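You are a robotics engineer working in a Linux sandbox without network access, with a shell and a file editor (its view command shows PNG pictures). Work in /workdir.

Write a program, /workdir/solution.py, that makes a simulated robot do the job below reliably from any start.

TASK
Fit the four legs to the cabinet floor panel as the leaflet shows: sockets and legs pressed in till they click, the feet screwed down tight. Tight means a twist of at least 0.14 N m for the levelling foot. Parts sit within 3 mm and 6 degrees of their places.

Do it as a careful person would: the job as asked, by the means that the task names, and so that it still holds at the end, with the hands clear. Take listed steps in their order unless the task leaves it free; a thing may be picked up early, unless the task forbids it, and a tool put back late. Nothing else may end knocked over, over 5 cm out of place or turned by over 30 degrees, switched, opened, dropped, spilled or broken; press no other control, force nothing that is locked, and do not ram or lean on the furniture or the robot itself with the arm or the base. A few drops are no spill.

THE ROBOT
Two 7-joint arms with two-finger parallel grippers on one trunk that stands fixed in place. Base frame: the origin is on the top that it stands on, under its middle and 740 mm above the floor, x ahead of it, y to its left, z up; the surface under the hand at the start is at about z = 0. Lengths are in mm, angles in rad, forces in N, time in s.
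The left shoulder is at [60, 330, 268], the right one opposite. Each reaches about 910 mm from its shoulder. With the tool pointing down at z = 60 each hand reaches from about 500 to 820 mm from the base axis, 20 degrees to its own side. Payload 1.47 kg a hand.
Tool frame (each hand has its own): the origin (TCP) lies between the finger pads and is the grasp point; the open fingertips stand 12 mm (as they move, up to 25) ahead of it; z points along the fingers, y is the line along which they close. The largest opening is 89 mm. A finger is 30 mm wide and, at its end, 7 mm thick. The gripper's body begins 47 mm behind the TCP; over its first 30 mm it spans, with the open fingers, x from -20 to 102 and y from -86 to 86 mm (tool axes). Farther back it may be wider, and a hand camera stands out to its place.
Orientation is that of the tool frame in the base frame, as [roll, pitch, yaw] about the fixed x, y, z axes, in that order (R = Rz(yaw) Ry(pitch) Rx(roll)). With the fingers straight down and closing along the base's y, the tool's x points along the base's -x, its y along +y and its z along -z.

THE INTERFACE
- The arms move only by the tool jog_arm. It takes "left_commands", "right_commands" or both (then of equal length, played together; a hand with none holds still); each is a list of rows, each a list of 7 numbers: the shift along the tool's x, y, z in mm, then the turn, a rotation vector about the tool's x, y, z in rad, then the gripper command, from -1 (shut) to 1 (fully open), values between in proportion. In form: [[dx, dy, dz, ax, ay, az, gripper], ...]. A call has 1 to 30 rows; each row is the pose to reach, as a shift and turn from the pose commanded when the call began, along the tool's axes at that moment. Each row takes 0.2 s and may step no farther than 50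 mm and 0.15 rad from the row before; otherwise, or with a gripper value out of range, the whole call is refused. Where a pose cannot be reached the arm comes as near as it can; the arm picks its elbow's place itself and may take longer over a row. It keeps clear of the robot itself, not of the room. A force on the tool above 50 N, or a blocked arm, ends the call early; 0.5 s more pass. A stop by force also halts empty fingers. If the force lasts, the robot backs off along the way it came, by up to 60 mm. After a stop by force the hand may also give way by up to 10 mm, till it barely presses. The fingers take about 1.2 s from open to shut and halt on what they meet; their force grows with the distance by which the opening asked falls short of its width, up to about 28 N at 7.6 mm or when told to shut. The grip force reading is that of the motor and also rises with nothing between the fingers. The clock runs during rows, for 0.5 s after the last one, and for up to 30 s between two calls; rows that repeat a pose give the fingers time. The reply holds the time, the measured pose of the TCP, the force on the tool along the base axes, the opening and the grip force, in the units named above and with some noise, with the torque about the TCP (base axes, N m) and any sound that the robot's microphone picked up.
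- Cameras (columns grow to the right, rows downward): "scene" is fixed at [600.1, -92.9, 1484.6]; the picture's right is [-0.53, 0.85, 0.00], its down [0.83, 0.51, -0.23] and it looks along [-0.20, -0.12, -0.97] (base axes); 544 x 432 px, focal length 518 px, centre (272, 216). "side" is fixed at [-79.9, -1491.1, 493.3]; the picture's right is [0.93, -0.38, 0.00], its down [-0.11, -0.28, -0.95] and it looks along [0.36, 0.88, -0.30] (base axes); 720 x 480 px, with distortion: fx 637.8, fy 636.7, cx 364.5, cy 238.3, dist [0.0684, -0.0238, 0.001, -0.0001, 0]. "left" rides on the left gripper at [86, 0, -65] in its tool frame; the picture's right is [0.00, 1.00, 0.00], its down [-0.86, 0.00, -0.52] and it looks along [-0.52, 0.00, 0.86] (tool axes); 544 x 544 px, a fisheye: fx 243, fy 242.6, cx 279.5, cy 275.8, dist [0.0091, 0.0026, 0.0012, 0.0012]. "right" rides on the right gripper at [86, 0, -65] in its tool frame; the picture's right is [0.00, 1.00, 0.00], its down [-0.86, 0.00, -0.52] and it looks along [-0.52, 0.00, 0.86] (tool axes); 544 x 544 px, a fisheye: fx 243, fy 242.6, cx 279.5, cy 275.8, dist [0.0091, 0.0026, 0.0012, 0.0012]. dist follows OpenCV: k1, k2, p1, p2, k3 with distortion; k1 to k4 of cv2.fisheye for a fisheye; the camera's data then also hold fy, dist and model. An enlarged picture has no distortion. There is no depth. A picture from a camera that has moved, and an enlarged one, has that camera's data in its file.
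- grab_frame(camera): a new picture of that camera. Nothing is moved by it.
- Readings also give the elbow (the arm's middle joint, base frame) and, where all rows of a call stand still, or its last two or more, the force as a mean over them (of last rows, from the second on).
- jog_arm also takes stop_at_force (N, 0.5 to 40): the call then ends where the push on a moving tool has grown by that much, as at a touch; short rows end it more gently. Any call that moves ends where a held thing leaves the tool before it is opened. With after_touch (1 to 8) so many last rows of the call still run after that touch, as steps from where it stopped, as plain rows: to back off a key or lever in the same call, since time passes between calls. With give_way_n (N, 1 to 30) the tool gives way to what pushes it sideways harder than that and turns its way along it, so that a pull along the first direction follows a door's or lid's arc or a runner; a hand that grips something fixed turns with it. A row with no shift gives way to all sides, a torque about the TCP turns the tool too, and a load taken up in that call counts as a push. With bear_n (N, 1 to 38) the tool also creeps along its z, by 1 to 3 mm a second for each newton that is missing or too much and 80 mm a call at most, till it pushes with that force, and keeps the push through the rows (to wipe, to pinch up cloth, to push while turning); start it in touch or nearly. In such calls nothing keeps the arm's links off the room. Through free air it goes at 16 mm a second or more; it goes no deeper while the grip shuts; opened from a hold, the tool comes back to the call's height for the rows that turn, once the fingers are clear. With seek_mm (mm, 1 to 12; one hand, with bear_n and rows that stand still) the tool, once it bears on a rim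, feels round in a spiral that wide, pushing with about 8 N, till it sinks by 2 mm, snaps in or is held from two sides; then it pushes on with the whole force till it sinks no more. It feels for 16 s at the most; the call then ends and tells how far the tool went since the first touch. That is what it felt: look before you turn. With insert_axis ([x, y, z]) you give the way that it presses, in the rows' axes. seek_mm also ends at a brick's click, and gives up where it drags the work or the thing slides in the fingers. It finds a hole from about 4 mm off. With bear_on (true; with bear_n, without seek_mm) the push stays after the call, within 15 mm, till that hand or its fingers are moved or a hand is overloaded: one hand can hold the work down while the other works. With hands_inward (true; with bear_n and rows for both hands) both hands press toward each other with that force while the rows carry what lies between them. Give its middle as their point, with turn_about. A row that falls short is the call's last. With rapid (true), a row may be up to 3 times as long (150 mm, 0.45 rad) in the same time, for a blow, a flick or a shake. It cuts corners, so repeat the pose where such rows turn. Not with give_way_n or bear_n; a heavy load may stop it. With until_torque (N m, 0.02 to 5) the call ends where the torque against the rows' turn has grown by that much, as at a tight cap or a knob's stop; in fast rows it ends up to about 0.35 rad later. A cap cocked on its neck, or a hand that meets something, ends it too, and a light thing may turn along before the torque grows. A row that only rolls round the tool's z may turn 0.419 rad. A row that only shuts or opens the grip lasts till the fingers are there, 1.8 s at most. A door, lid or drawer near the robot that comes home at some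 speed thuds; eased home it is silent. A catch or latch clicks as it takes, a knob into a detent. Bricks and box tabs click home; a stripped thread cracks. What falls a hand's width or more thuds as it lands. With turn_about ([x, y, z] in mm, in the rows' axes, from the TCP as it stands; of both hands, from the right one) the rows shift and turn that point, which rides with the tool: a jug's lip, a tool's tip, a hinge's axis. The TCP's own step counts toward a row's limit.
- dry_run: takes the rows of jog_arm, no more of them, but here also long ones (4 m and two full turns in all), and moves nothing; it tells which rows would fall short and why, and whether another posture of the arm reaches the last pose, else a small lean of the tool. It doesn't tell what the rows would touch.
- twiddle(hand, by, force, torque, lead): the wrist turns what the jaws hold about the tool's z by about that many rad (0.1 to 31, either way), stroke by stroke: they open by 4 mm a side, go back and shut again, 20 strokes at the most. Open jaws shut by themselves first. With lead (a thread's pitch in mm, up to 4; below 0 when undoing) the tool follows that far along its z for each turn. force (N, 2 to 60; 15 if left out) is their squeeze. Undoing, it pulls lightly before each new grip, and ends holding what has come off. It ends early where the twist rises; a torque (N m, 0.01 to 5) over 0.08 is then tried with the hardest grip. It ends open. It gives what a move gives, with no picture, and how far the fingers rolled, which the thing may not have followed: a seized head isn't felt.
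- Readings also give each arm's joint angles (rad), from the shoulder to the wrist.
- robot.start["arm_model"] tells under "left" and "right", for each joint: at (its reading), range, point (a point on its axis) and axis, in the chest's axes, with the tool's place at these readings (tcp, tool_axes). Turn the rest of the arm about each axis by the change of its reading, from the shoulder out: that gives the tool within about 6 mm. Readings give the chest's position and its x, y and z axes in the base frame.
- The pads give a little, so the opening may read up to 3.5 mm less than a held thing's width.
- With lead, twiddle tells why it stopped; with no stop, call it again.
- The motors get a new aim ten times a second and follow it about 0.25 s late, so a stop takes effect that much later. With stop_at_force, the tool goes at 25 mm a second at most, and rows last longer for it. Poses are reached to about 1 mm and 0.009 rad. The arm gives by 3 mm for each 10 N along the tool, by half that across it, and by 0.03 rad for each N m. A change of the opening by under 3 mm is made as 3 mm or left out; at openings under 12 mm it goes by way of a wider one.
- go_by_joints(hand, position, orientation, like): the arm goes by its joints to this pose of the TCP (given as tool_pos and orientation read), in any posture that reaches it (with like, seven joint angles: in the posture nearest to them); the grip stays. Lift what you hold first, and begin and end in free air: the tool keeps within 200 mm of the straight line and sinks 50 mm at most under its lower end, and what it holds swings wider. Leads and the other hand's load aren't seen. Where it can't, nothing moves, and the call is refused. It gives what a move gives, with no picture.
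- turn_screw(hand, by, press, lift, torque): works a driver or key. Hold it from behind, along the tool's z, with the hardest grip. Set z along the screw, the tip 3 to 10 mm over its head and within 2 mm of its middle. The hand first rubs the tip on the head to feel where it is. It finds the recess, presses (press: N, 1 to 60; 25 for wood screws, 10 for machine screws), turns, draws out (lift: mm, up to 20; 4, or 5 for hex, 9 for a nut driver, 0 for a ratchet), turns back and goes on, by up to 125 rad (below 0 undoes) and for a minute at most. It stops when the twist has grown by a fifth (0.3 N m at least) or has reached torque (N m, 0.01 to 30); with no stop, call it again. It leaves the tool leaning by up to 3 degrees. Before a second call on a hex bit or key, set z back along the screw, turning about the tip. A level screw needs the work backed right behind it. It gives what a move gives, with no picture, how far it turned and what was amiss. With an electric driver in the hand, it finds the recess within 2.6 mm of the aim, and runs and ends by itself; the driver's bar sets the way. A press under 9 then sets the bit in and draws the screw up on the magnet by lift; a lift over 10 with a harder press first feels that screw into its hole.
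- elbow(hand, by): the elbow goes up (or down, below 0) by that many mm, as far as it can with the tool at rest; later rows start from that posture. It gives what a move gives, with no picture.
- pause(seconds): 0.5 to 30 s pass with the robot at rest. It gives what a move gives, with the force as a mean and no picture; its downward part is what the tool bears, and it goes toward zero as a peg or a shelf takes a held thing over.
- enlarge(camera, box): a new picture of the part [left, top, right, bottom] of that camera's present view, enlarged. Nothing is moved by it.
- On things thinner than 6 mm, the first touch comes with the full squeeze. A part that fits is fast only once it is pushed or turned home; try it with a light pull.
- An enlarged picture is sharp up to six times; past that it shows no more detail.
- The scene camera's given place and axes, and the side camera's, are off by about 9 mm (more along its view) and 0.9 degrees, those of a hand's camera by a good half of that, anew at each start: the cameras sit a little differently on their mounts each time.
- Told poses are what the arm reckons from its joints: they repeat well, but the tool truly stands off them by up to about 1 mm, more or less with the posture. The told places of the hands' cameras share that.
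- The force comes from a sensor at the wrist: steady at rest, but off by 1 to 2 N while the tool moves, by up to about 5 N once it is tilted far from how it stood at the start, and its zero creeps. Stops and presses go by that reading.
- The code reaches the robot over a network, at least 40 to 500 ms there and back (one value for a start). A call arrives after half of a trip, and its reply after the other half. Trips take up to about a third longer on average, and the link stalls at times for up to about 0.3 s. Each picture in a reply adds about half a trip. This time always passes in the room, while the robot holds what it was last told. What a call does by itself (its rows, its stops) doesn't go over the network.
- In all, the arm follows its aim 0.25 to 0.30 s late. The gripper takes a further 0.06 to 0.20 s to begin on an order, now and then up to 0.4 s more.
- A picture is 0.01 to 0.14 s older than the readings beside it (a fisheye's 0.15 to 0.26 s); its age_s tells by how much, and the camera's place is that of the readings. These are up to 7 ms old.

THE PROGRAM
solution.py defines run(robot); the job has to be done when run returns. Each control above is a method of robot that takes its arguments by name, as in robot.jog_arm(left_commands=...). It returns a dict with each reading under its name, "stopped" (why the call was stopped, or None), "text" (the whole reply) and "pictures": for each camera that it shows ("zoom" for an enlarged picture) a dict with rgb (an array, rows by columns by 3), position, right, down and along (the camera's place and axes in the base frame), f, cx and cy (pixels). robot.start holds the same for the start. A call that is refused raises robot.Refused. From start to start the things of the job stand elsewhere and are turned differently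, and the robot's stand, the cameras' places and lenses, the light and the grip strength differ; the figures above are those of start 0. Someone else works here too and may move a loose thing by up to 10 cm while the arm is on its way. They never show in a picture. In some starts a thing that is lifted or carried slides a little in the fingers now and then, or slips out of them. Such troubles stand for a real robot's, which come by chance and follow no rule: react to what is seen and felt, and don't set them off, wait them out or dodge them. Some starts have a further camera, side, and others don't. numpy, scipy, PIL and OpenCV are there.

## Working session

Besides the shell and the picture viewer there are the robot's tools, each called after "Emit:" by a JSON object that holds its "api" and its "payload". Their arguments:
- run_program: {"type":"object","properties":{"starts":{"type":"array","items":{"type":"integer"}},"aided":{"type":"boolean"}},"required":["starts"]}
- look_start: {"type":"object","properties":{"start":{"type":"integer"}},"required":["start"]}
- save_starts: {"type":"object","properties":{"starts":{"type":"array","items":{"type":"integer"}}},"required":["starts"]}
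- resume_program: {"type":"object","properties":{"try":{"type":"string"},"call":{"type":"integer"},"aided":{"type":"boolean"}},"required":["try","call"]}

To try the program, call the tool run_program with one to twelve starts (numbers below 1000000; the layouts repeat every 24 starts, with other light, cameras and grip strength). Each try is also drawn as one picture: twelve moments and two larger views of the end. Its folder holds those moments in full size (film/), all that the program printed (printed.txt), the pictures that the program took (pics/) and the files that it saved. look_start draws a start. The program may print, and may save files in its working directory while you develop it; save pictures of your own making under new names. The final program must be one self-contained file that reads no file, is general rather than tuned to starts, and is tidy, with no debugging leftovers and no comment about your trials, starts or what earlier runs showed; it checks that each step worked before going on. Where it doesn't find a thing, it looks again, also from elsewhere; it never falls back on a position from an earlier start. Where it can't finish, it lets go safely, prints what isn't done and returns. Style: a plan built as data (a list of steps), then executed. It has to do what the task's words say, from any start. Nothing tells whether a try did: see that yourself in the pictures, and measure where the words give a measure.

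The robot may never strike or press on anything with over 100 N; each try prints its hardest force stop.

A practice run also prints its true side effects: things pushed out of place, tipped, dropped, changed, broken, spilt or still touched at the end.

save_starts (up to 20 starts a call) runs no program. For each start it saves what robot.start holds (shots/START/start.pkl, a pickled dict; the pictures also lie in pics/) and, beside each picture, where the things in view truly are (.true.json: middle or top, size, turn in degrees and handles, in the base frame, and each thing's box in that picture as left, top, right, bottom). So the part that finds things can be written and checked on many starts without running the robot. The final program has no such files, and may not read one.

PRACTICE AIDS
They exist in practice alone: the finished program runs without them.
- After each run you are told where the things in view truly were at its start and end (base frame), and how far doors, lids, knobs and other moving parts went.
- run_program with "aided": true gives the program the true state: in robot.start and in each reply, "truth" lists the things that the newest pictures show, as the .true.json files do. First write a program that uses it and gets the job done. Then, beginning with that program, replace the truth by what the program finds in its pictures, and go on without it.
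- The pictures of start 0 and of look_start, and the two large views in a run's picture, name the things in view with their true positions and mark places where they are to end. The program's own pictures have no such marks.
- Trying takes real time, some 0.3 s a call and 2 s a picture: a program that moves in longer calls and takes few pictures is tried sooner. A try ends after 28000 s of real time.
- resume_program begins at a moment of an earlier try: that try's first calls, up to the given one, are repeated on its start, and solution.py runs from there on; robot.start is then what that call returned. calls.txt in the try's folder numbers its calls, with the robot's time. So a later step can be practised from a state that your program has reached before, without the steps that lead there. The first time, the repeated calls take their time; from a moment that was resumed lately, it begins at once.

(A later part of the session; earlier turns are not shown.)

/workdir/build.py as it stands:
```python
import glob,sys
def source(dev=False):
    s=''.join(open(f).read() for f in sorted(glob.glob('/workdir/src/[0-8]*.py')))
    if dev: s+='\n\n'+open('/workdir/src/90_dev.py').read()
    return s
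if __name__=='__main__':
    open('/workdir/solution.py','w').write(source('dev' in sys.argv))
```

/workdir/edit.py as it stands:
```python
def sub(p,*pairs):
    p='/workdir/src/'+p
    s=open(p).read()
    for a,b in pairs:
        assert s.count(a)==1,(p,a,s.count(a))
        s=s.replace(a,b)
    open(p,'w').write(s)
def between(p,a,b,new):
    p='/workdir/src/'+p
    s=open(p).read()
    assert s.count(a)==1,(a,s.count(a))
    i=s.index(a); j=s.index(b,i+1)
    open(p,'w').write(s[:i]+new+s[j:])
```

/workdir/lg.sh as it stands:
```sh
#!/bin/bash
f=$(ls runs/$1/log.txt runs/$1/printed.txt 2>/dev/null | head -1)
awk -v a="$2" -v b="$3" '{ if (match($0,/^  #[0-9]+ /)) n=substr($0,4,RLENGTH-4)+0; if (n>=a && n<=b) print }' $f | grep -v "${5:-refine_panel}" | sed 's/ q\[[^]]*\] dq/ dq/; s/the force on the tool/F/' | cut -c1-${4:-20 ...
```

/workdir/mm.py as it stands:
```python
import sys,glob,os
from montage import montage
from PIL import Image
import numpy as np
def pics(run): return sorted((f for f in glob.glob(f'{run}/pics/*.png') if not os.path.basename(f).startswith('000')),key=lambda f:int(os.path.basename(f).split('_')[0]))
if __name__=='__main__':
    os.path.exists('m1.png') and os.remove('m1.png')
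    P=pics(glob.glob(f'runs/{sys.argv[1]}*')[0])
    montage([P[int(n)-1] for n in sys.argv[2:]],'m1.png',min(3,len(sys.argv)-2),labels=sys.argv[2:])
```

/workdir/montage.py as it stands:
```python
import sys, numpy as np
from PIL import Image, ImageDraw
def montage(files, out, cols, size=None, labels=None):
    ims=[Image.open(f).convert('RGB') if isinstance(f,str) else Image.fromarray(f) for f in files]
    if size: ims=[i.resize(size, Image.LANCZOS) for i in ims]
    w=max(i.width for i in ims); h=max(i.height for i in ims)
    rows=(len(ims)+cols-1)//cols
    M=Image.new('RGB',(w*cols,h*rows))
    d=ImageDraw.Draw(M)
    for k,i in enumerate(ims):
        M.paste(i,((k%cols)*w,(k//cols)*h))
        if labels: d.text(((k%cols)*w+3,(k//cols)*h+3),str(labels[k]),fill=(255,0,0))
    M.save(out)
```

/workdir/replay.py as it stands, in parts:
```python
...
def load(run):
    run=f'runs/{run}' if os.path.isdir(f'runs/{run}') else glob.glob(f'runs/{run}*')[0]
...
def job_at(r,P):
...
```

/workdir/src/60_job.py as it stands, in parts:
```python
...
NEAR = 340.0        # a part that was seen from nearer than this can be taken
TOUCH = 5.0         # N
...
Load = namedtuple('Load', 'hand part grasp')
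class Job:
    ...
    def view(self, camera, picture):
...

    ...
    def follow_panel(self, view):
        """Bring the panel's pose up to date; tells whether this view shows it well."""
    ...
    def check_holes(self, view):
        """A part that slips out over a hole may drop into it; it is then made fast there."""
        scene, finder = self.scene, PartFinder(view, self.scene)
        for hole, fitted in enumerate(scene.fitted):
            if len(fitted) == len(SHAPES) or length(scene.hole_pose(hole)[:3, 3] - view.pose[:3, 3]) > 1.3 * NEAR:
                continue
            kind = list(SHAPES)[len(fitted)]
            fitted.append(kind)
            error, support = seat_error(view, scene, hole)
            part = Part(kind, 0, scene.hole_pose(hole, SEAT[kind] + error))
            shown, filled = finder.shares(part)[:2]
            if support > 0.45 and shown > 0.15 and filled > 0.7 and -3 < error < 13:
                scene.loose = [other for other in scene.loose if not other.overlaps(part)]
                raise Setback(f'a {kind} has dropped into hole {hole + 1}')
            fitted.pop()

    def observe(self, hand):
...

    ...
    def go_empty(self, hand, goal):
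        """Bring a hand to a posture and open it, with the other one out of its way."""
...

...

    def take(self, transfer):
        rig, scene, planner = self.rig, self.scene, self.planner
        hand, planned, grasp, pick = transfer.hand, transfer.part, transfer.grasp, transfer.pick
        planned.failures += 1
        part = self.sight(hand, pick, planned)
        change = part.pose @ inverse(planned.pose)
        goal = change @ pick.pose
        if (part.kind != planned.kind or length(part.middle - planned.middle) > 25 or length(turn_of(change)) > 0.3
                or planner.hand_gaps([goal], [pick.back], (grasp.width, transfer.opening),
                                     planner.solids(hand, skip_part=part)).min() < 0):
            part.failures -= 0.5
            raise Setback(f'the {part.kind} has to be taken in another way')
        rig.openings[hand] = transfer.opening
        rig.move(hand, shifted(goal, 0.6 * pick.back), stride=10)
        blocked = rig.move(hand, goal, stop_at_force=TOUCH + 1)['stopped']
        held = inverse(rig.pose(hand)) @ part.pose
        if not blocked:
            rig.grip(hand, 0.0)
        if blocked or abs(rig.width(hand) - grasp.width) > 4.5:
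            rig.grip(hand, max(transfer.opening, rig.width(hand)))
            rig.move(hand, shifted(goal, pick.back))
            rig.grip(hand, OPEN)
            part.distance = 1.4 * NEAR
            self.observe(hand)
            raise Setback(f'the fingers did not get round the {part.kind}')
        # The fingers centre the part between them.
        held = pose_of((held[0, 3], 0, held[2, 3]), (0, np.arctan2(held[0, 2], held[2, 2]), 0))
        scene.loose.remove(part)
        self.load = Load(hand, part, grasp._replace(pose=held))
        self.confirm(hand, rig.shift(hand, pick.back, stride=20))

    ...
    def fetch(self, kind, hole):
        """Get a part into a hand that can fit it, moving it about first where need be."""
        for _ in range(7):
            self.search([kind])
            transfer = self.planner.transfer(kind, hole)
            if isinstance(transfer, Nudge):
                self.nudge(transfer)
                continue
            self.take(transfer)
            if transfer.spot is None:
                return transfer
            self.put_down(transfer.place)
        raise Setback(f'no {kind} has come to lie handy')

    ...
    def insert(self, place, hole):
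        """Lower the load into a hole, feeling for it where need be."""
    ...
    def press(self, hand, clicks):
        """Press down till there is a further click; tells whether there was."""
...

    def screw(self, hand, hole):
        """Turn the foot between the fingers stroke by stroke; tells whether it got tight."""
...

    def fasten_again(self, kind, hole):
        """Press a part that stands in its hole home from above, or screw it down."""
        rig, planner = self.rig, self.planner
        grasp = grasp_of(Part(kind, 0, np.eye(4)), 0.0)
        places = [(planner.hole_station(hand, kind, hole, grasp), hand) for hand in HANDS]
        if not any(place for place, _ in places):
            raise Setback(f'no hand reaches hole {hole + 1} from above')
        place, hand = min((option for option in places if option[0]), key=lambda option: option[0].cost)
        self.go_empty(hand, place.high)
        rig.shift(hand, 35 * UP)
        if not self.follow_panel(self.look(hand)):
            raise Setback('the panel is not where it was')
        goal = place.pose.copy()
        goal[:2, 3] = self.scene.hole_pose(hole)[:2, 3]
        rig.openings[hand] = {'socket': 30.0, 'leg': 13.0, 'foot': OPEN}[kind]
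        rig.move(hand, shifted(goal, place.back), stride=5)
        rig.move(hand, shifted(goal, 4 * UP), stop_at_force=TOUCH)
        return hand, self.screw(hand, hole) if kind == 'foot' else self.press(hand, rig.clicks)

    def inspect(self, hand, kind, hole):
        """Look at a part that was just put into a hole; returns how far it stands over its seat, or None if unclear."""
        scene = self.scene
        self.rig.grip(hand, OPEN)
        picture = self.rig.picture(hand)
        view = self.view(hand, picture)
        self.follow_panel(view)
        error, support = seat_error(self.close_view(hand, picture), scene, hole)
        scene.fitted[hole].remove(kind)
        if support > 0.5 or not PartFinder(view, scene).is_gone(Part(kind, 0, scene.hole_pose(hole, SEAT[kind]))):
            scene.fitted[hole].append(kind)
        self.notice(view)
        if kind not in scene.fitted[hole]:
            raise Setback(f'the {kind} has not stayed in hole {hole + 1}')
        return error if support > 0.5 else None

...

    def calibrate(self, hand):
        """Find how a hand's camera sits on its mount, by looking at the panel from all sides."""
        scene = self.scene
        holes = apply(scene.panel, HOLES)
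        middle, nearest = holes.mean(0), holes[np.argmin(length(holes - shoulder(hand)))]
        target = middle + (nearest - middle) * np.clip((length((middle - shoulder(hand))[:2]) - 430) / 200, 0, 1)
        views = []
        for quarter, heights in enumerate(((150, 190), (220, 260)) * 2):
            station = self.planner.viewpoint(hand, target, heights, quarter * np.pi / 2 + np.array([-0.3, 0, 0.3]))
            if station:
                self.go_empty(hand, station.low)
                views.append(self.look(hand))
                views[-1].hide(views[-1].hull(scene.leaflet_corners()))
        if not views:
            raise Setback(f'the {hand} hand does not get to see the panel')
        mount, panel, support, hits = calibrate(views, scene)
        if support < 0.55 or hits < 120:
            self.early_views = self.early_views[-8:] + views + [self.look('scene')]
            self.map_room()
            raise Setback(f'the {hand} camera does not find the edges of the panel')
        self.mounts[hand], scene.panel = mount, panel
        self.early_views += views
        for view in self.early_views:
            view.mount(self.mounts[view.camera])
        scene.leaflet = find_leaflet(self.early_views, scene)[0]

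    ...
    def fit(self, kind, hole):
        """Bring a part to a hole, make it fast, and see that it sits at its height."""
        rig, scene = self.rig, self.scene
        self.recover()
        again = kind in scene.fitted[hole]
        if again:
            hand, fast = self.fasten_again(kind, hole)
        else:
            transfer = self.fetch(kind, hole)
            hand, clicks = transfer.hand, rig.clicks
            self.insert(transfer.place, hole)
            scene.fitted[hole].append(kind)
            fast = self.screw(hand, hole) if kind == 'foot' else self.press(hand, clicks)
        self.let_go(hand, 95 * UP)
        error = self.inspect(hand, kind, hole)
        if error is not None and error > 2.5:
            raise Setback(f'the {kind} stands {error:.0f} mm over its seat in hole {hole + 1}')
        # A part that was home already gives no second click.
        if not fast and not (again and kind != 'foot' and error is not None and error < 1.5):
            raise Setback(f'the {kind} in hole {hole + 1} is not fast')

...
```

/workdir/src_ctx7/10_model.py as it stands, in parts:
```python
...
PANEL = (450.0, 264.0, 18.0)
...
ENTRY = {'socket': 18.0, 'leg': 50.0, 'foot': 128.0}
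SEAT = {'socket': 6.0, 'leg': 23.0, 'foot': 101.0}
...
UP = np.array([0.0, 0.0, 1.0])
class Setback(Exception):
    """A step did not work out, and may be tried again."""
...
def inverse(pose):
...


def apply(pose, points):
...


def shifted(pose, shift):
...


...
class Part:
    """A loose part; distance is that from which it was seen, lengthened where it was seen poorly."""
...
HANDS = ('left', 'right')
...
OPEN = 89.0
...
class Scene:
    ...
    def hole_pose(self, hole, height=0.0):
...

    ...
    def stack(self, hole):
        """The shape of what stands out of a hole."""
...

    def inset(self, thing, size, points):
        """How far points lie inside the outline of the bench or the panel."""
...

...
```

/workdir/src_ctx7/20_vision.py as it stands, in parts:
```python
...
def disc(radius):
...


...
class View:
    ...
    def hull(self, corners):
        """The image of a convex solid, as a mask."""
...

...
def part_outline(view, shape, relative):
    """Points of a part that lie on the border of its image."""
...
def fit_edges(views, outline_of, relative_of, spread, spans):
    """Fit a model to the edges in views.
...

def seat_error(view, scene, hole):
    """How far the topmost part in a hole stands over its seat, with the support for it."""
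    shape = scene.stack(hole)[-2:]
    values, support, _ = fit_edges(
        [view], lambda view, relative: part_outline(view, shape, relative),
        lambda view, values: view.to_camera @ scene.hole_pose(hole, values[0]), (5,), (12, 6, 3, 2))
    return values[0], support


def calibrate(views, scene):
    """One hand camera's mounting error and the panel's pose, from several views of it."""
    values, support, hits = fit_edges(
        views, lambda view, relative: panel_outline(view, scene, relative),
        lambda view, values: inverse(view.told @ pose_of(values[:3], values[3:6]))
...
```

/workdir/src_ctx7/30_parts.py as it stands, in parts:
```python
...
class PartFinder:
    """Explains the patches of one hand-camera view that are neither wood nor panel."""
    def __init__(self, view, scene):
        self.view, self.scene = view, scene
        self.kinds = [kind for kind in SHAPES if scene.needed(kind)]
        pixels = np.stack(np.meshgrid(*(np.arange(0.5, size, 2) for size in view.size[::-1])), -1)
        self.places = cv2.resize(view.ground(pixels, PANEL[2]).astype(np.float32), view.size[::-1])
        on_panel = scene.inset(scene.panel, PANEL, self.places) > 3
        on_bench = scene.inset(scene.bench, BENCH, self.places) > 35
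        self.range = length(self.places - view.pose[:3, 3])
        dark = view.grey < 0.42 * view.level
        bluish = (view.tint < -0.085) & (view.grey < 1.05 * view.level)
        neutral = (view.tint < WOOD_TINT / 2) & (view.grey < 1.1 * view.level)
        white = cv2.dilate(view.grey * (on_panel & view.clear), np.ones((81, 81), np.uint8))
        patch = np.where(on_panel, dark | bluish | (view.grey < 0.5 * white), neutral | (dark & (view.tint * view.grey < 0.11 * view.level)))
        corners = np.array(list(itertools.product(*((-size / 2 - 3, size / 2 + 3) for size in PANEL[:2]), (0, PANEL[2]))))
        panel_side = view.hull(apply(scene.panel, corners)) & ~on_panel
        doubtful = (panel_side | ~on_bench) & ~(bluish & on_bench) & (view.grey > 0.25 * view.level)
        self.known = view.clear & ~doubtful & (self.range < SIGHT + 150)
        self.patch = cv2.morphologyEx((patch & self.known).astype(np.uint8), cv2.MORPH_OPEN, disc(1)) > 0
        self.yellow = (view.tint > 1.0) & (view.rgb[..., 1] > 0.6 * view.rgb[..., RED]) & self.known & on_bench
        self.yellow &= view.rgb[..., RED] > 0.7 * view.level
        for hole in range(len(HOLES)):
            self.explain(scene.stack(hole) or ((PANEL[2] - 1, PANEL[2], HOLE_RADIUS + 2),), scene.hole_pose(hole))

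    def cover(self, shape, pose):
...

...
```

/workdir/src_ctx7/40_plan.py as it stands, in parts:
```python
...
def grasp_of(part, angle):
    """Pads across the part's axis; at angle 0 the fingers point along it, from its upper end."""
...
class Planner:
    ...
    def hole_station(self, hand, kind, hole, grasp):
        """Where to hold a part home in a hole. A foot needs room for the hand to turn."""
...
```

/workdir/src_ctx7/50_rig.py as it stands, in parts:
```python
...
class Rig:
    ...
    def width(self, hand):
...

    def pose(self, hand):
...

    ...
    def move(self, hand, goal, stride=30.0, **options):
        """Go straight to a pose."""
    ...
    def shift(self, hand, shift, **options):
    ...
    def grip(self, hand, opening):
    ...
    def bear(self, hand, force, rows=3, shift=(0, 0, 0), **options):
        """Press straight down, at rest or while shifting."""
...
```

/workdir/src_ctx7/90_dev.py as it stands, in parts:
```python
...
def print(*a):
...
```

```bash
cd /workdir && ./lg.sh 035_start82 344 370 230 | grep -v 'go_ ' | grep -v -e notice | head -40; echo ......; ./lg.sh 035_start82 453 505 200 | grep -v 'go_ ' | grep -v -e notice | head -70; grep -n 'STOP' runs/035_start82/log.txt | grep -v -e touch -e 'left the tool' -e 'rose to' | cut -c1-260
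```

```text
  #344 t590 jog l [261.3 428.4 181.1] tilt45 w15.9 F[-0.4, 0.8, -0.9] 
press in leg 1: a leg has slipped out of the left hand
  #346 t594 jog l [267.1 433.6 238.5] tilt0 w88.8 F[0.4, 0.2, -0.1] 
  #348 pic 50 left
    seat_error (0.0s) 1.0 sup 0.52
press in leg 1: a leg has dropped into hole 1
  #350 t598 jog l [248.5 419.9 201.3] tilt0 w88.8 F[0.4, 0.1, -0.1] 
  #352 pic 51 left
  #353 t601 jog l [247.9 420.3 167.8] tilt0 w12.9 F[0.4, 0.1, 0.1] 
  #354 t603 jog l [248.  420.2 154.2] tilt0 w12.9 F[0.4, 0.1, 1.1] {'stop_at_force': 5.0} STOP stopped in row 1 (left hand): touch
  #355 t607 jog l [249.5 421.1 153. ] tilt0 w13.5 F[-5.6, -4.9, 28.0] {'bear_n': 26.599999999999998} heard=snap
  #356 t608 jog l [248.3 420.2 236. ] tilt0 w12.9 F[0.3, 0.2, -0.2] 
  #357 t610 jog l [248.3 420.1 236.2] tilt0 w88.8 F[0.3, 0.2, -0.1] 
  #359 pic 52 left
    seat_error (0.0s) 0.2 sup 0.59
    search (0.2s) f0(105,646)r444e2.4 l0(414,587,-97)r356e2.3
Done: press in leg 1
== press in leg 2 (call 359, real 492s)
    transfer (0.8s) right l0(570,-143,4)r373e1.4 angle 75 open 52.5 cost 2.4 hole [256.91  70.23] spot None
  #365 pic 53 right
    seat_error (0.0s) -0.9 sup 0.22
    search (0.2s) f0(311,-105)r415e0.9 f0(147,-142)r564e2.1 l0(517,124,83)r420e2.4 l0(569,-143,4)r207e0.4
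  #366 t623 jog r [ 576.5 -143.2   91.9] tilt15 w52.8 F[1.0, -0.2, 0.1] 
  #367 t627 jog r [ 576.  -140.6   31.2] tilt15 w52.8 F[0.9, -0.5, 0.2] {'stop_at_force': 6.0}
  #368 t629 jog r [ 576.5 -140.6   31.2] tilt15 w32.4 F[1.1, -0.7, 0.8] 
  #369 t630 jog r [ 575.8 -140.6  122.3] tilt15 w0.0 F[0.6, -0.7, 0.2]  heard=thud STOP stopped in row 6 (right hand): the held thing left the tool
......
  #453 t763 jog l [441.9  73.7 211.5] tilt45 w15.9 F[-0.7, 0.7, -0.8] 
press in leg 3: a leg has slipped out of the left hand
  #455 t767 jog l [434.5  62.7 168.2] tilt0 w88.8 F[0.0, 0.1, 0.0] 
  #457 pic 68 left
    seat_error (0.0s) 0.0 sup 0.00
    seat_error (0.0s) 0.7 sup 0.29
    seat_error (0.0s) 2.2 sup 0.43
    seat_error (0.0s) 0.0 sup 0.00
    search (0.4s) f0(310,-104)r379e1.0 f0(144,-144)r498e1.4 l0(345,82,18)r261e1.5 l1(421,69)r831e6.5
    visit (4.0s) [442.  74.   0.]
  #460 pic 69 left
    seat_error (0.0s) -0.8 sup 0.05
    seat_error (0.0s) 1.3 sup 0.33
    seat_error (0.0s) 0.0 sup 0.00
    search (0.2s) f0(309,-104)r416e1.3 f0(144,-143)r523e0.9 l0(344,82,18)r313e1.9
    visit (2.8s) [421.  69.  70.]
  #463 pic 70 left
    seat_error (0.0s) -0.1 sup 0.05
    seat_error (0.0s) 0.0 sup 0.00
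    search (0.1s) f0(477,691)r374e1.5 l1(430,55)r946e18.1
    visit (3.3s) [380. 450.   0.]
  #466 pic 71 left
    search (0.1s) f0(107,646)r323e0.7 f0(479,693)r542e2.3
    visit (2.9s) [130. 710.   0.]
  #472 pic 72 left
    seat_error (0.0s) 1.8 sup 0.07
    seat_error (0.0s) 0.0 sup 0.00
    search (0.1s) f0(309,-102)r334e2.9 f0(145,-141)r331e2.1 l0(345,84,18)r504e2.5
    visit (5.6s) [110. -30.   0.]
  #477 pic 73 left
    search (0.1s) f0(479,691)r401e0.8
    visit (5.2s) [630. 800.   0.]
  #482 pic 74 left
    search (0.1s) f0(308,-104)r410e2.7 l1(422,88)r882e15.7 f0(142,-142)r497e3.3
    visit (6.2s) [ 470. -300.    0.]
  #485 pic 75 left
    seat_error (0.0s) -0.0 sup 0.06
    seat_error (0.0s) 0.0 sup 0.00
    search (0.1s) f0(476,692)r492e2.3 f0(106,644)r449e1.3 l0(347,82,18)r448e0.6
    visit (3.9s) [260. 410.   0.]
  #488 pic 76 left
    seat_error (0.0s) 0.0 sup 0.00
    seat_error (0.0s) 2.1 sup 0.07
    seat_error (0.0s) 1.9 sup 0.65
press in leg 3: a leg has dropped into hole 3
  #490 t819 jog l [424.   75.3 201.6] tilt0 w88.8 F[0.0, 0.3, -0.2] 
  #492 pic 77 left
  #493 t823 jog l [424.5  73.4 167.7] tilt0 w12.9 F[0.0, 0.0, -0.4] 
  #494 t825 jog l [424.8  72.8 154.5] tilt0 w12.9 F[-0.1, 0.3, 0.4] {'stop_at_force': 5.0} STOP stopped in row 1 (left hand): touch
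  #495 t828 jog l [428.8  71.6 154.1] tilt0 w13.5 F[-3.1, 4.8, 26.3] {'bear_n': 26.599999999999998}
  #496 t832 jog l [426.9  72.3 153.1] tilt0 w11.1 F[-13.4, 10.2, 40.6] {'bear_n': 38.0} heard=snap
  #497 t834 jog l [424.7  73.5 226.5] tilt0 w12.9 F[0.0, 0.3, 0.0] 
  #498 t835 jog l [424.7  73.5 226.4] tilt0 w88.8 F[-0.1, 0.3, 0.0] 
  #500 pic 78 left
    seat_error (0.0s) -3.6 sup 0.15
    search (0.1s) f0(310,-104)r398e0.7 l0(344,82,18)r523e1.5
Done: press in leg 3
== press in leg 4 (call 500, real 657s)
    transfer (1.3s) right l0(344,82,18)r313e1.9 angle 90 open 82.5 cost 2.9 hole [416.74 423.27] spot [ 432.88 -137.12   16.3 ]
143:  #100 t158 jog l [255.7 428.3  74.1] tilt1 w26.4 F[-2.6, -0.2, 7.7] {'bear_n': 38.0} STOP stopped in row 3 (left hand): the force on the tool passed its limit at 50 N (the readings are from after the stop)
154:  #111 t176 jog l [254.8 427.   74.5] tilt0 w30.0 F[-0.5, -0.6, 1.4] {'bear_n': 26.599999999999998} STOP stopped in row 5 (left hand): the force on the tool passed its limit at 50 N (the readings are from after the stop)
168:  #125 t207 jog l [250.9 422.4  73.6] tilt0 w30.9 F[-2.3, -0.9, 7.9] {'bear_n': 38.0} STOP stopped in row 2 (left hand): the force on the tool passed its limit at 53 N (the readings are from after the stop)
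204:  #161 t277 jog l [252.7 423.5  74.6] tilt1 w26.1 F[-0.5, 0.2, 4.7] {'bear_n': 38.0} STOP stopped in row 9 (left hand): the force on the tool passed its limit at 50 N (the readings are from after the stop)
```

```bash
cd /workdir && ./lg.sh 035_start82 667 835 200 | grep -v 'go_ ' | grep -v -e notice -e 'sup 0.0' -e search -e visit | head -150 | cut -c1-170; python3 - <<'E'
import pickle,numpy as np
o=pickle.load(open('in1.pkl','rb'))+pickle.load(open('in2.pkl','rb'))
print(sorted([(round(x[7],2),round(x[9],2),round(x[8],2),x[3]) for x in o if x[4]==0 and x[0]!='034_start94' and (x[9]>0.4 or x[7]>0.25)])[::-1][:25])
E
```

```text
  #667 t1262 jog l [425.4  72.9 202.2] tilt2 w56.4 F[-0.4, -0.1, -0.3] 
TEST release foot over hole 3
  #668 t1263 jog l [425.5  72.9 202.2] tilt2 w72.0 F[-0.3, -0.1, 0.0] 
  #669 t1265 jog l [425.8  73.8 262.7] tilt1 w72.0 F[-0.5, 0.0, -0.3] 
  #670 t1266 jog l [425.2  73.4 262.7] tilt2 w0.0 F[-0.4, 0.0, -0.2] 
  #671 t1268 jog l [425.2  73.4 262.7] tilt2 w15.9 F[-0.4, 0.0, -0.2] 
screw down foot 3: a foot has slipped out of the left hand
  #673 t1271 jog l [431.2  70.2 239.3] tilt0 w88.8 F[-0.4, -0.2, -0.2] 
  #675 pic 97 left
  #678 pic 98 left
    seat_error (0.0s) -3.7 sup 0.16
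  #682 pic 99 left
    seat_error (0.0s) 1.7 sup 0.14
  #685 pic 100 left
    seat_error (0.0s) 1.3 sup 0.13
  #689 pic 101 left
  #693 pic 102 left
  #696 pic 103 left
  #701 pic 104 left
  #705 pic 105 left
  #708 pic 106 left
  #711 pic 107 left
  #714 pic 108 left
    seat_error (0.0s) 5.5 sup 0.34
  #717 pic 109 left
  #719 pic 110 scene
  #722 pic 111 left
  #725 pic 112 left
    seat_error (0.0s) 2.2 sup 0.11
  #728 pic 113 left
    transfer (0.1s) left f0(478,690)r270e0.7 angle 0 open 77.0 cost 0.8 hole [425.37  75.29] spot None
  #732 pic 114 left
  #733 t1354 jog l [478.2 691.   99.1] tilt0 w76.8 F[-0.4, -0.1, -0.1] 
  #734 t1357 jog l [478.9 692.9  38.2] tilt0 w76.8 F[-0.5, -0.1, -0.2] {'stop_at_force': 6.0}
  #735 t1359 jog l [478.9 693.1  38.6] tilt0 w57.3 F[-0.6, -0.2, 0.2] 
  #736 t1360 jog l [478.5 692.8 138.6] tilt0 w57.3 F[-0.4, -0.4, -0.9] 
  #740 pic 115 left
    find_hold (0.1s) end [-0.05  0.   38.2 ] d [-0.93  0.45 -0.43] tilt 0.2 sup 0.65 hits 29
  #741 t1367 jog l [425.1  74.  204.7] tilt0 w56.7 F[-0.9, 0.4, 6.4] 
  #742 t1368 jog l [424.9  73.7 204.6] tilt0 w56.7 F[-0.5, -0.2, 0.3] {'stop_at_force': 5.0} STOP stopped in row 1 (left hand): touch
  #743 t1370 jog l [425.1  72.7 254.4] tilt0 w56.7 F[-0.3, -0.2, -0.5] 
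  #746 pic 116 left
    find_hold (0.1s) end [-0.98  0.45 37.77] d [-0.5   0.13  0.11] tilt -0.5 sup 0.67 hits 30
  #747 t1374 jog l [425.   74.3 204.3] tilt0 w56.7 F[-2.0, 1.3, 7.6] 
  #748 t1375 jog l [424.9  74.2 204.3] tilt0 w56.7 F[-0.8, 0.2, 0.7] {'stop_at_force': 5.0} STOP stopped in row 1 (left hand): touch
  #749 t1376 jog l [424.1  74.9 254.8] tilt0 w56.7 F[-0.5, -0.3, -0.7] 
  #752 pic 117 left
    find_hold (0.1s) end [-1.48  0.58 37.88] d [-0.45 -0.01 -0.06] tilt -0.8 sup 0.65 hits 29
  #753 t1380 jog l [425.4  74.1 205.1] tilt1 w56.7 F[-1.8, -0.1, 6.8] 
  #754 t1381 jog l [425.2  74.3 205.1] tilt1 w56.7 F[-0.7, -0.7, 0.5] {'stop_at_force': 5.0} STOP stopped in row 1 (left hand): touch
  #755 t1382 jog l [424.5  74.6 254.9] tilt1 w56.7 F[-0.7, -0.4, -0.8] 
  #758 pic 118 left
    find_hold (0.1s) end [-1.94  0.57 37.83] d [-0.38  0.01 -0.05] tilt -0.6 sup 0.66 hits 30
  #759 t1386 jog l [426.   74.1 204.9] tilt2 w56.7 F[-2.1, 0.4, 7.2] 
  #760 t1387 jog l [425.9  74.1 205. ] tilt2 w56.7 F[-0.4, -0.4, -0.2] {'stop_at_force': 5.0} STOP stopped in row 1 (left hand): touch
  #761 t1388 jog l [425.9  74.8 255. ] tilt2 w56.7 F[-0.3, -0.4, -0.4] 
screw down foot 3: the foot does not go into hole 3
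  #763 t1396 jog l [439.2 650.   39.6] tilt2 w56.4 F[-0.6, -0.4, 0.8] {'stop_at_force': 5.0} STOP stopped in row 4 (left hand): touch
  #764 t1397 jog l [439.3 650.   39.5] tilt2 w72.0 F[-0.3, -0.1, 0.0] 
  #765 t1398 jog l [438.9 649.9 139. ] tilt2 w72.0 F[-0.4, -0.3, -0.1] 
  #767 t1402 jog l [501.2 107.1 238.9] tilt0 w88.8 F[-0.3, -0.1, -0.1] 
  #769 pic 119 left
    seat_error (0.0s) 11.5 sup 0.32
  #772 pic 120 left
  #774 pic 121 scene
    seat_error (0.0s) 1.2 sup 0.13
  #777 pic 122 left
    seat_error (0.0s) 1.5 sup 0.12
  #780 pic 123 left
  #783 pic 124 left
  #786 pic 125 left
  #789 pic 126 left
    seat_error (0.0s) 3.2 sup 0.12
  #792 pic 127 left
    seat_error (0.0s) 7.9 sup 0.52
screw down foot 3: a foot has dropped into hole 3
  #794 t1433 jog l [424.1  74.5 255.3] tilt0 w88.8 F[-0.5, -0.2, -0.3] 
  #796 pic 128 left
  #797 t1437 jog l [425.5  73.5 221.3] tilt0 w88.8 F[-0.4, -0.3, -0.1] 
  #798 t1441 jog l [424.6  73.7 144.1] tilt0 w88.8 F[-0.2, -0.1, -0.1] {'stop_at_force': 5.0}
    stroke (0.0s) 2.2 2.0
  #799 t1442 jog l [424.6  73.6 144. ] tilt0 w88.8 F[-0.2, -0.4, -0.1] 
  #800 t1450 twi l [425.8  73.  143.3] tilt0 w70.5 F[-0.4, -0.4, -0.1] {'by': 2.0, 'torque': 0.22} q[ 0.53  0.04  0.09  2.26 -0.01  0.85  0.2 ] fingers rolled=2.007 strok
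  #801 t1452 jog l [425.7  73.  143. ] tilt0 w70.5 F[-0.2, -0.4, -0.1] 
  #802 t1461 twi l [425.3  73.  142. ] tilt0 w69.9 F[-0.2, -0.2, 0.0] {'by': 2.0, 'torque': 0.22} q[ 0.49  0.04  0.13  2.26 -0.01  0.84  0.2 ] fingers rolled=2.007 stroke
  #803 t1463 jog l [425.4  73.3 141.8] tilt0 w69.9 F[-0.1, -0.2, -0.1] 
  #804 t1471 twi l [426.   72.8 141.2] tilt0 w69.9 F[-0.3, -0.4, 0.0] {'by': 2.0, 'torque': 0.22} q[ 0.46  0.04  0.16  2.26 -0.01  0.84  0.2 ] fingers rolled=2.007 stroke
  #805 t1473 jog l [425.2  72.9 140.8] tilt0 w69.9 F[-0.2, 0.1, -0.7] 
  #806 t1481 twi l [425.4  73.  140. ] tilt0 w69.6 F[-0.3, -0.3, -0.2] {'by': 2.0, 'torque': 0.22} q[ 0.43  0.04  0.18  2.26 -0.01  0.84  0.2 ] fingers rolled=2.007 strok
  #807 t1483 jog l [425.9  72.8 140.6] tilt0 w69.6 F[-0.2, -0.2, -0.1] 
  #808 t1492 twi l [425.5  72.9 139.2] tilt0 w69.6 F[-0.3, -0.1, -0.1] {'by': 2.0, 'torque': 0.22} q[ 0.41  0.04  0.2   2.26 -0.01  0.84  0.2 ] fingers rolled=2.007 strok
  #809 t1494 jog l [425.4  73.  139. ] tilt0 w69.6 F[-0.1, -0.1, -0.1] 
  #810 t1502 twi l [425.6  73.  138.7] tilt0 w69.9 F[-0.2, -0.2, -0.1] {'by': 2.0, 'torque': 0.22} q[ 0.4   0.04  0.22  2.26 -0.01  0.83  0.2 ] fingers rolled=2.007 strok
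  #811 t1504 jog l [425.4  73.1 138.6] tilt0 w69.9 F[-0.4, -0.2, 0.0] 
  #812 t1512 twi l [425.8  72.9 137.7] tilt0 w70.5 F[-0.4, -0.3, -0.1] {'by': 2.0, 'torque': 0.22} q[ 0.38  0.04  0.23  2.27 -0.01  0.83  0.2 ] fingers rolled=2.007 strok
  #813 t1515 jog l [425.7  73.  137.4] tilt0 w70.5 F[-0.2, -0.2, -0.1] 
  #814 t1516 jog l [424.4  73.7 139.3] tilt0 w70.5 F[-0.3, -0.3, 0.0] 
  #815 t1524 twi l [426.1  72.5 138.9] tilt1 w70.5 F[-0.5, -0.2, 0.0] {'by': 2.0, 'torque': 0.22} q[ 0.37  0.05  0.24  2.25 -0.01  0.85  0.2 ] fingers rolled=2.007 stroke
  #816 t1526 jog l [426.6  72.6 138.6] tilt0 w70.5 F[-0.4, -0.2, 0.0] 
  #817 t1527 jog l [424.1  73.4 140. ] tilt0 w70.5 F[-0.2, -0.2, -0.1] 
  #818 t1535 twi l [426.   72.9 139.5] tilt0 w70.5 F[-0.2, -0.3, -0.1] {'by': 2.0, 'torque': 0.22} q[ 0.37  0.05  0.25  2.25 -0.01  0.85  0.2 ] fingers rolled=2.007 strok
  #819 t1537 jog l [425.6  73.2 139.3] tilt0 w70.5 F[-0.3, -0.1, -0.2] 
  #820 t1553 twi l [425.7  73.1 139.2] tilt0 w70.5 F[-0.4, -0.4, -0.1] {'by': 2.0, 'torque': 0.22} q[ 0.37  0.04  0.24  2.26 -0.02  0.85  0.84] fingers rolled=1.082 strok
  #821 t1554 jog l [424.5  73.4 234. ] tilt0 w70.5 F[-0.5, -0.1, -0.3] 
  #822 t1556 jog l [425.3  72.9 234.4] tilt0 w88.5 F[-0.3, -0.1, 0.0] 
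  #824 pic 129 left
    seat_error (0.0s) -1.5 sup 0.50
screw down foot 3: the foot has not stayed in hole 3
  #827 pic 130 left
    seat_error (0.0s) -1.2 sup 0.46
screw down foot 3: a foot has dropped into hole 3
  #829 t1563 jog l [423.7  74.8 255.6] tilt0 w88.5 F[-0.3, -0.2, -0.3] 
  #831 pic 131 left
  #832 t1567 jog l [424.   73.9 221.8] tilt0 w88.5 F[-0.5, -0.2, 0.1] 
  #833 t1571 jog l [424.5  73.4 143.3] tilt0 w88.5 F[-0.5, -0.3, 0.2] {'stop_at_force': 5.0}
    stroke (0.0s) 1.6 2.0
  #834 t1572 jog l [424.7  73.6 143.6] tilt0 w88.5 F[-0.5, -0.2, 0.1] 
  #835 t1585 twi l [425.5  73.2 144.1] tilt0 w70.8 F[-0.4, -0.1, 0.0] {'by': 2.0, 'torque': 0.22} q[ 0.38  0.04  0.24  2.25 -0.01  0.85  1.53] fingers rolled=0.035 stroke
[(np.float64(0.66), 0, 0, 'foot'), (np.float64(0.54), np.float64(0.0), np.float64(0.26), 'leg'), (np.float64(0.5), 0, 0, 'foot'), (np.float64(0.37), 0, 0, 'foot'), (np.float64(0.35), 0, 0, 'foot'), (np.float64(0.33), np.float64(0.0), np.float64(0.02), 'foot'), (np.float64(0.33), 0, 0, 'foot'), (np.float64(0.32), np.float64(0.0), np.float64(0.07), 'foot'), (np.float64(0.32), 0, 0, 'foot'), (np.float64(0.3), np.float64(0.02), np.float64(0.19), 'leg'), (np.float64(0.3), 0, 0, 'foot'), (np.float64(0.28), 0, 0, 'foot'), (np.float64(0.27), np.float64(0.0), np.float64(0.14), 'foot'), (np.float64(0.27), np.float64(0.0), np.float64(0.05), 'foot'), (np.float64(0.25), 0, 0, 'foot'), (np.float64(0.25), 0, 0, 'foot'), (np.float64(0.2), np.float64(0.46), np.float64(0.45), 'leg'), (np.float64(0.18), np.float64(0.43), np.float64(0.32), 'leg'), (np.float64(0.13), np.float64(0.64), np.float64(0.43), 'leg'), (np.float64(0.11), np.float64(0.44), np.float64(0.75), 'socket'), (np.float64(0.0), np.float64(0.98), np.float64(0.04), 'leg')]
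```

```bash
cd /workdir && python3 replay.py 035_start82 129 | tail -3; python3 mm.py 035_start82 97 108 119 127 129 130
```

```text
129 level 134.49512 clutter [array([ 721.6 , -241.43]), array([ 669.42, -230.31]), array([ 687.28, -274.84])]
[('foot', 0, array([440., 650.,  20.]), 408.0)] []
```

View /workdir/m1.png

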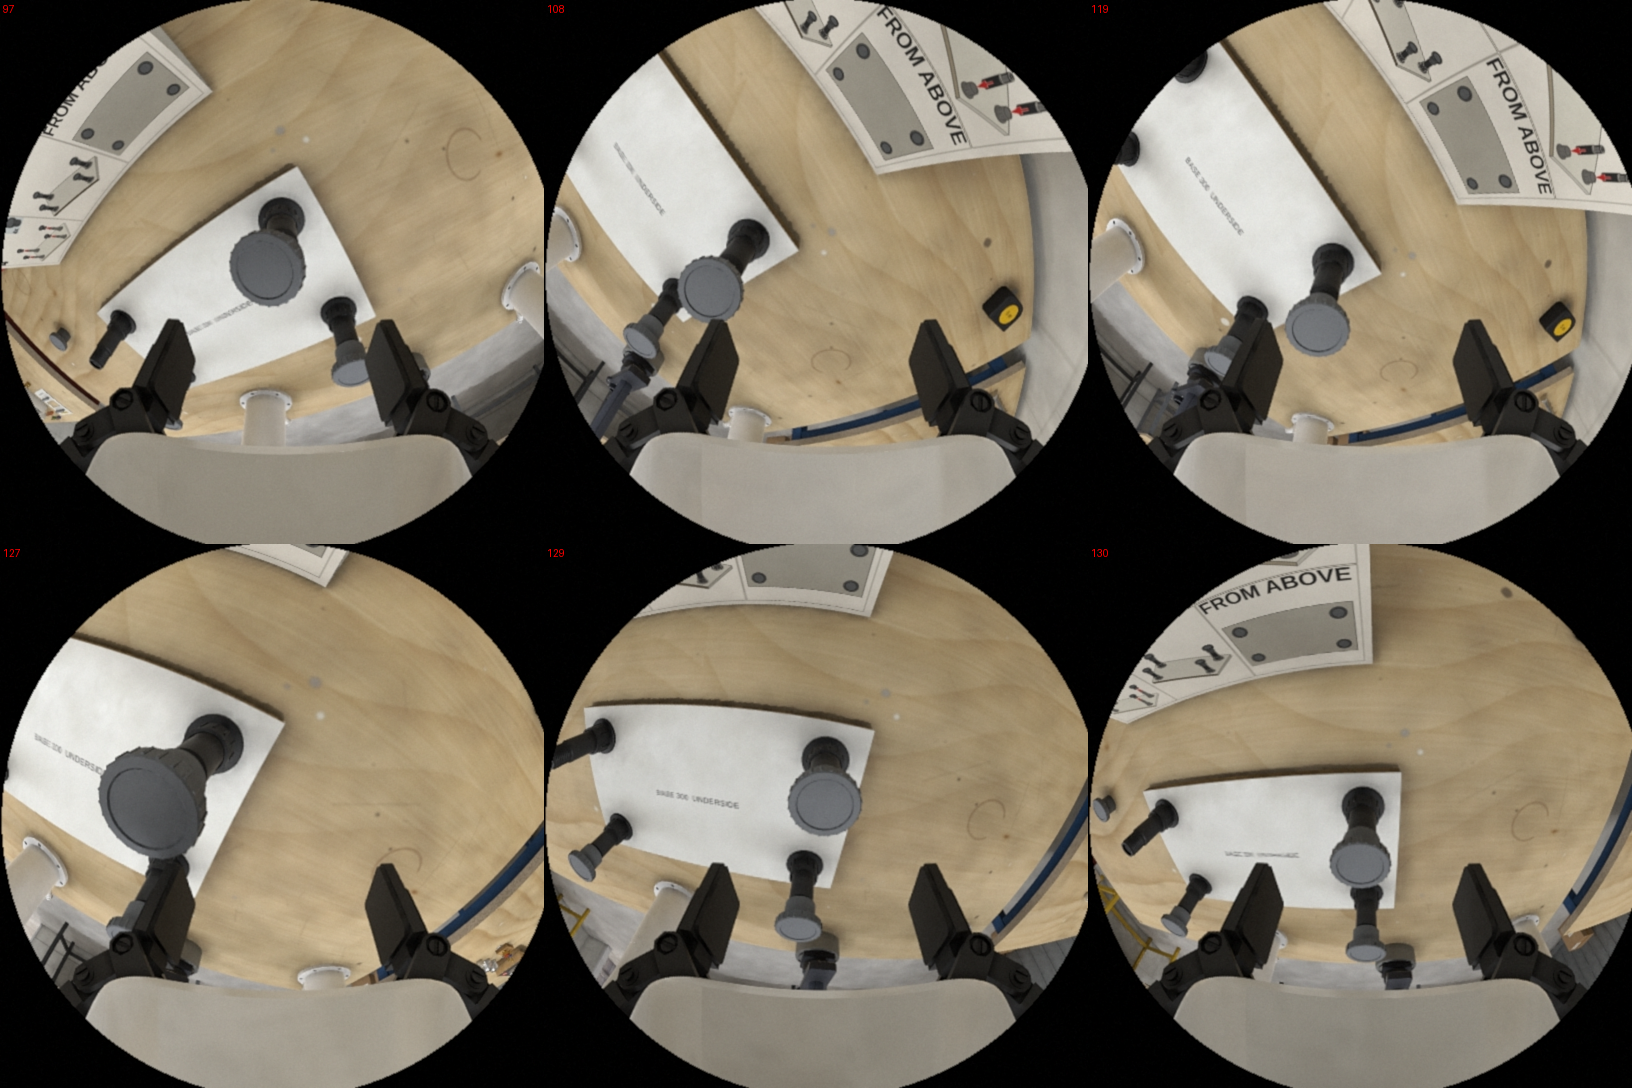

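```bash
cd /workdir && cat > t_col.py <<'E'
exec(open('replay.py').read().split("if __name__")[0])
for name in sys.argv[1:]:
    run,rec,P=load(name); A=[];B=[];miss=[]
    for r in rec:
        if r['camera']=='scene' or r['load'] or r['n']<14 or not any('foot' in f for f in r['fitted']): continue
        j,pic=job_at(r,P); v=j.view(r['camera'],pic); j.look=lambda c:v
        if not j.follow_panel(v): continue
        sc=j.scene;F=PartFinder(v,sc)
        on=(sc.inset(sc.panel,PANEL,F.places)>5)&v.clear
        white=cv2.dilate(v.grey*on,np.ones((81,81),np.uint8))
        for h in range(4):
            if 'foot' in sc.fitted[h]:
                m=(cv2.erode(F.cover(((39.9,40,27),),sc.hole_pose(h,101)),disc(2))>0)&on
                if m.sum()>100: A.append((np.median(v.grey[m]/white[m]),np.median(v.tint[m]),F.patch[m].mean(),np.median(v.tint[on&F.known]) ))
        m=on&(cv2.erode(F.known.astype(np.uint8),disc(2))>0)
        if m.sum()>2000:
            ratio=v.grey[m]/white[m];t=v.tint[m]
            B.append([F.patch[m].mean()*100]+[((ratio<a)&(t<b)).mean()*100 for a,b in ((.65,-.03),(.7,-.03),(.7,-.05),(.65,0),(.6,9))])
    A=np.array(A);print(name,len(A),'ratio',np.percentile(A[:,0],(0,50,100)),'tint',np.percentile(A[:,1],(0,50,100)),'patch',A[:,2].min().round(2),'ptint',np.percentile(A[:,3],(0,50,100)),'| false%',np.mean(B,0))
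E
export OMP_NUM_THREADS=1 OPENBLAS_NUM_THREADS=1; python3 t_col.py 035_start82 034_start41 034_start76 034_start77 034_start78 034_start79 > p1.txt & python3 t_col.py 034_start80 034_start81 034_start82 034_start83 034_start84 034_start87 > p2.txt; wait; cat p1.txt p2.txt
```

```text
035_start82 15 ratio [0.44 0.53 0.58] tint [-0.12 -0.09 -0.08] patch 0.17 ptint [-0.04 -0.01  0.01] | false% [1.56 1.43 1.45 1.33 1.53 1.67]
034_start41 4 ratio [0.46 0.51 0.53] tint [-0.1  -0.09 -0.08] patch 0.36 ptint [-0.03 -0.01  0.  ] | false% [0. 0. 0. 0. 0. 0.]
034_start76 4 ratio [0.44 0.47 0.51] tint [-0.12 -0.09 -0.09] patch 0.91 ptint [-0.04 -0.01  0.  ] | false% [0.   0.   0.   0.   0.   0.05]
034_start77 4 ratio [0.45 0.49 0.51] tint [-0.12 -0.11 -0.1 ] patch 1.0 ptint [-0.02 -0.02 -0.01] | false% [0.   0.   0.01 0.   0.   0.  ]
034_start78 4 ratio [0.49 0.53 0.56] tint [-0.11 -0.1  -0.09] patch 0.92 ptint [-0.02 -0.    0.  ] | false% [0. 0. 0. 0. 0. 0.]
034_start79 4 ratio [0.45 0.48 0.52] tint [-0.11 -0.1  -0.07] patch 1.0 ptint [-0.04 -0.02  0.  ] | false% [0. 0. 0. 0. 0. 0.]
034_start80 4 ratio [0.51 0.53 0.55] tint [-0.12 -0.1  -0.08] patch 0.08 ptint [-0.08 -0.02  0.  ] | false% [0. 0. 0. 0. 0. 0.]
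034_start81 5 ratio [0.47 0.48 0.52] tint [-0.11 -0.1  -0.09] patch 0.99 ptint [-0.03 -0.02 -0.01] | false% [0.   0.   0.   0.   0.   0.04]
034_start82 4 ratio [0.46 0.51 0.53] tint [-0.11 -0.08 -0.08] patch 0.32 ptint [-0.03  0.    0.01] | false% [0. 0. 0. 0. 0. 0.]
034_start83 4 ratio [0.46 0.49 0.52] tint [-0.11 -0.11 -0.08] patch 1.0 ptint [-0.03 -0.02 -0.  ] | false% [3.33 3.26 3.33 3.05 3.71 3.86]
034_start84 4 ratio [0.43 0.46 0.52] tint [-0.1  -0.08 -0.07] patch 0.19 ptint [-0.02  0.    0.01] | false% [0. 0. 0. 0. 0. 0.]
034_start87 4 ratio [0.48 0.51 0.54] tint [-0.09 -0.09 -0.08] patch 0.45 ptint [-0.01 -0.    0.  ] | false% [0. 0. 0. 0. 0. 0.]
```

```bash
cd /workdir && python3 - <<'E'
from edit import *
sub('30_parts.py', ('''        patch = np.where(on_panel, dark | bluish | (view.grey < 0.5 * white), neutral | (dark & (view.tint * view.grey < 0.11 * view.level)))
        corners = np.array(list(itertools.product(*((-size / 2 - 3, size / 2 + 3) for size in PANEL[:2]), (0, PANEL[2]))))
        panel_side = view.hull(apply(scene.panel, corners)) & ~on_panel
''','''        patch = np.where(on_panel, dark | bluish | (view.grey < np.where(view.tint < -0.03, 0.68, 0.5) * white),
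                         neutral | (dark & (view.tint * view.grey < 0.11 * view.level)))
        corners = itertools.product(*((-size / 2 - 3, size / 2 + 3) for size in PANEL[:2]), (0, PANEL[2]))
        panel_side = view.hull(apply(scene.panel, list(corners))) & ~on_panel
'''))
between('20_vision.py','def seat_error(','def calibrate(','''def seat_error(view, scene, hole):
    """How far the topmost part in a hole stands over its seat, with the support for it."""
    shape, kind = scene.stack(hole)[-2:], scene.fitted[hole][-1]
    fits = []
    for start in np.linspace(0, ENTRY[kind] - SEAT[kind], 4):
        values, support, _ = fit_edges(
            [view], lambda view, relative: part_outline(view, shape, relative),
            lambda view, values: view.to_camera @ scene.hole_pose(hole, start + values[0]), (5,), (12, 6, 3, 2))
        fits.append((start + values[0], support))
    return max(fits, key=lambda fit: fit[1])


''')
sub('60_job.py',
('''            if support > 0.45 and shown > 0.15 and filled > 0.7 and -3 < error < 13:
''','''            if support > 0.35 and shown > 0.15 and filled > 0.7 and -3 < error < ENTRY[kind] - SEAT[kind] + 3:
'''),
('''        if support > 0.5 or not PartFinder(''','''        if support > 0.4 or not PartFinder('''),
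('''        rig.openings[hand] = transfer.opening
        rig.move(hand, shifted(goal, 0.6 * pick.back), stride=10)
        blocked = rig.move(hand, goal, stop_at_force=TOUCH + 1)['stopped']
        held = inverse(rig.pose(hand)) @ part.pose
        if not blocked:
            rig.grip(hand, 0.0)
        if blocked or abs(rig.width(hand) - grasp.width) > 4.5:
            rig.grip(hand, max(transfer.opening, rig.width(hand)))
            rig.move(hand, shifted(goal, pick.back))
            rig.grip(hand, OPEN)
            part.distance = 1.4 * NEAR
            self.observe(hand)
            raise Setback(f'the fingers did not get round the {part.kind}')
        # The fingers centre the part between them.
''','''        if not self.close_on(hand, goal, pick.back, grasp.width, transfer.opening):
            part.distance = 1.4 * NEAR
            self.observe(hand)
            raise Setback(f'the fingers did not get round the {part.kind}')
        # The fingers centre the part between them.
        held = inverse(rig.pose(hand)) @ part.pose
'''),
('''    def take(self, transfer):
''','''    def close_on(self, hand, goal, back, width, opening):
        """Come round a part of this width and grip it; tells whether that worked, and backs off if not."""
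        rig = self.rig
        rig.openings[hand] = opening
        rig.move(hand, shifted(goal, 0.6 * back), stride=10)
        if not rig.move(hand, goal, stop_at_force=TOUCH + 1)['stopped']:
            rig.grip(hand, 0.0)
            if abs(rig.width(hand) - width) < 4.5:
                return True
        rig.grip(hand, max(opening, rig.width(hand)))
        rig.move(hand, shifted(goal, back))
        rig.grip(hand, OPEN)
        return False

    def take(self, transfer):
'''),
('''        if again:
            hand, fast = self.fasten_again(kind, hole)
        else:
            transfer = self.fetch(kind, hole)
            hand, clicks = transfer.hand, rig.clicks
            self.insert(transfer.place, hole)
            scene.fitted[hole].append(kind)
            fast = self.screw(hand, hole) if kind == 'foot' else self.press(hand, clicks)
''','''        place = self.take_in_hole(kind, hole) if again else self.fetch(kind, hole)
        hand, clicks = self.load.hand, rig.clicks
        if again:
            rig.bear(hand, 10, rows=10)
        else:
            self.insert(place, hole)
            scene.fitted[hole].append(kind)
        fast = self.screw(hand, hole) if kind == 'foot' else self.press(hand, clicks)
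'''),
('''        """Get a part into a hand that can fit it, moving it about first where need be."""''',
 '''        """Get a part into a hand that can fit it, moving it about first where need be; returns where that works."""'''),
('''                return transfer
            self.put_down''','''                return transfer.place
            self.put_down'''),
)
between('60_job.py','    def fasten_again(','    def inspect(','''    def take_in_hole(self, kind, hole):
        """Grip from above a part that stands in its hole already."""
        rig, scene = self.rig, self.scene
        part = Part(kind, 0, scene.hole_pose(hole, SEAT[kind]))
        grasp = grasp_of(part, 0.0)
        places = [(self.planner.hole_station(hand, kind, hole, grasp), hand) for hand in HANDS]
        if not any(place for place, _ in places):
            raise Setback(f'no hand reaches hole {hole + 1} from above')
        place, hand = min((option for option in places if option[0]), key=lambda option: option[0].cost)
        self.go_empty(hand, place.high)
        rig.shift(hand, 35 * UP)
        error = self.inspect(hand, kind, hole)
        goal = shifted(place.pose, (*(scene.hole_pose(hole) - place.pose)[:2, 3], max(error or 0, 0)))
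        if not self.close_on(hand, goal, place.back + 35 * UP, grasp.width, grasp.width + 16):
            raise Setback(f'the fingers did not get round the {kind} in hole {hole + 1}')
        self.load = Load(hand, part, grasp)

''')
E
sed -n '/    def fit(self/,/    def clear_hands/p' src/60_job.py
```

```text
    def fit(self, kind, hole):
        """Bring a part to a hole, make it fast, and see that it sits at its height."""
        rig, scene = self.rig, self.scene
        self.recover()
        again = kind in scene.fitted[hole]
        place = self.take_in_hole(kind, hole) if again else self.fetch(kind, hole)
        hand, clicks = self.load.hand, rig.clicks
        if again:
            rig.bear(hand, 10, rows=10)
        else:
            self.insert(place, hole)
            scene.fitted[hole].append(kind)
        fast = self.screw(hand, hole) if kind == 'foot' else self.press(hand, clicks)
        self.let_go(hand, 95 * UP)
        error = self.inspect(hand, kind, hole)
        if error is not None and error > 2.5:
            raise Setback(f'the {kind} stands {error:.0f} mm over its seat in hole {hole + 1}')
        # A part that was home already gives no second click.
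        if not fast and not (again and kind != 'foot' and error is not None and error < 1.5):
            raise Setback(f'the {kind} in hole {hole + 1} is not fast')

    def clear_hands(self):
```

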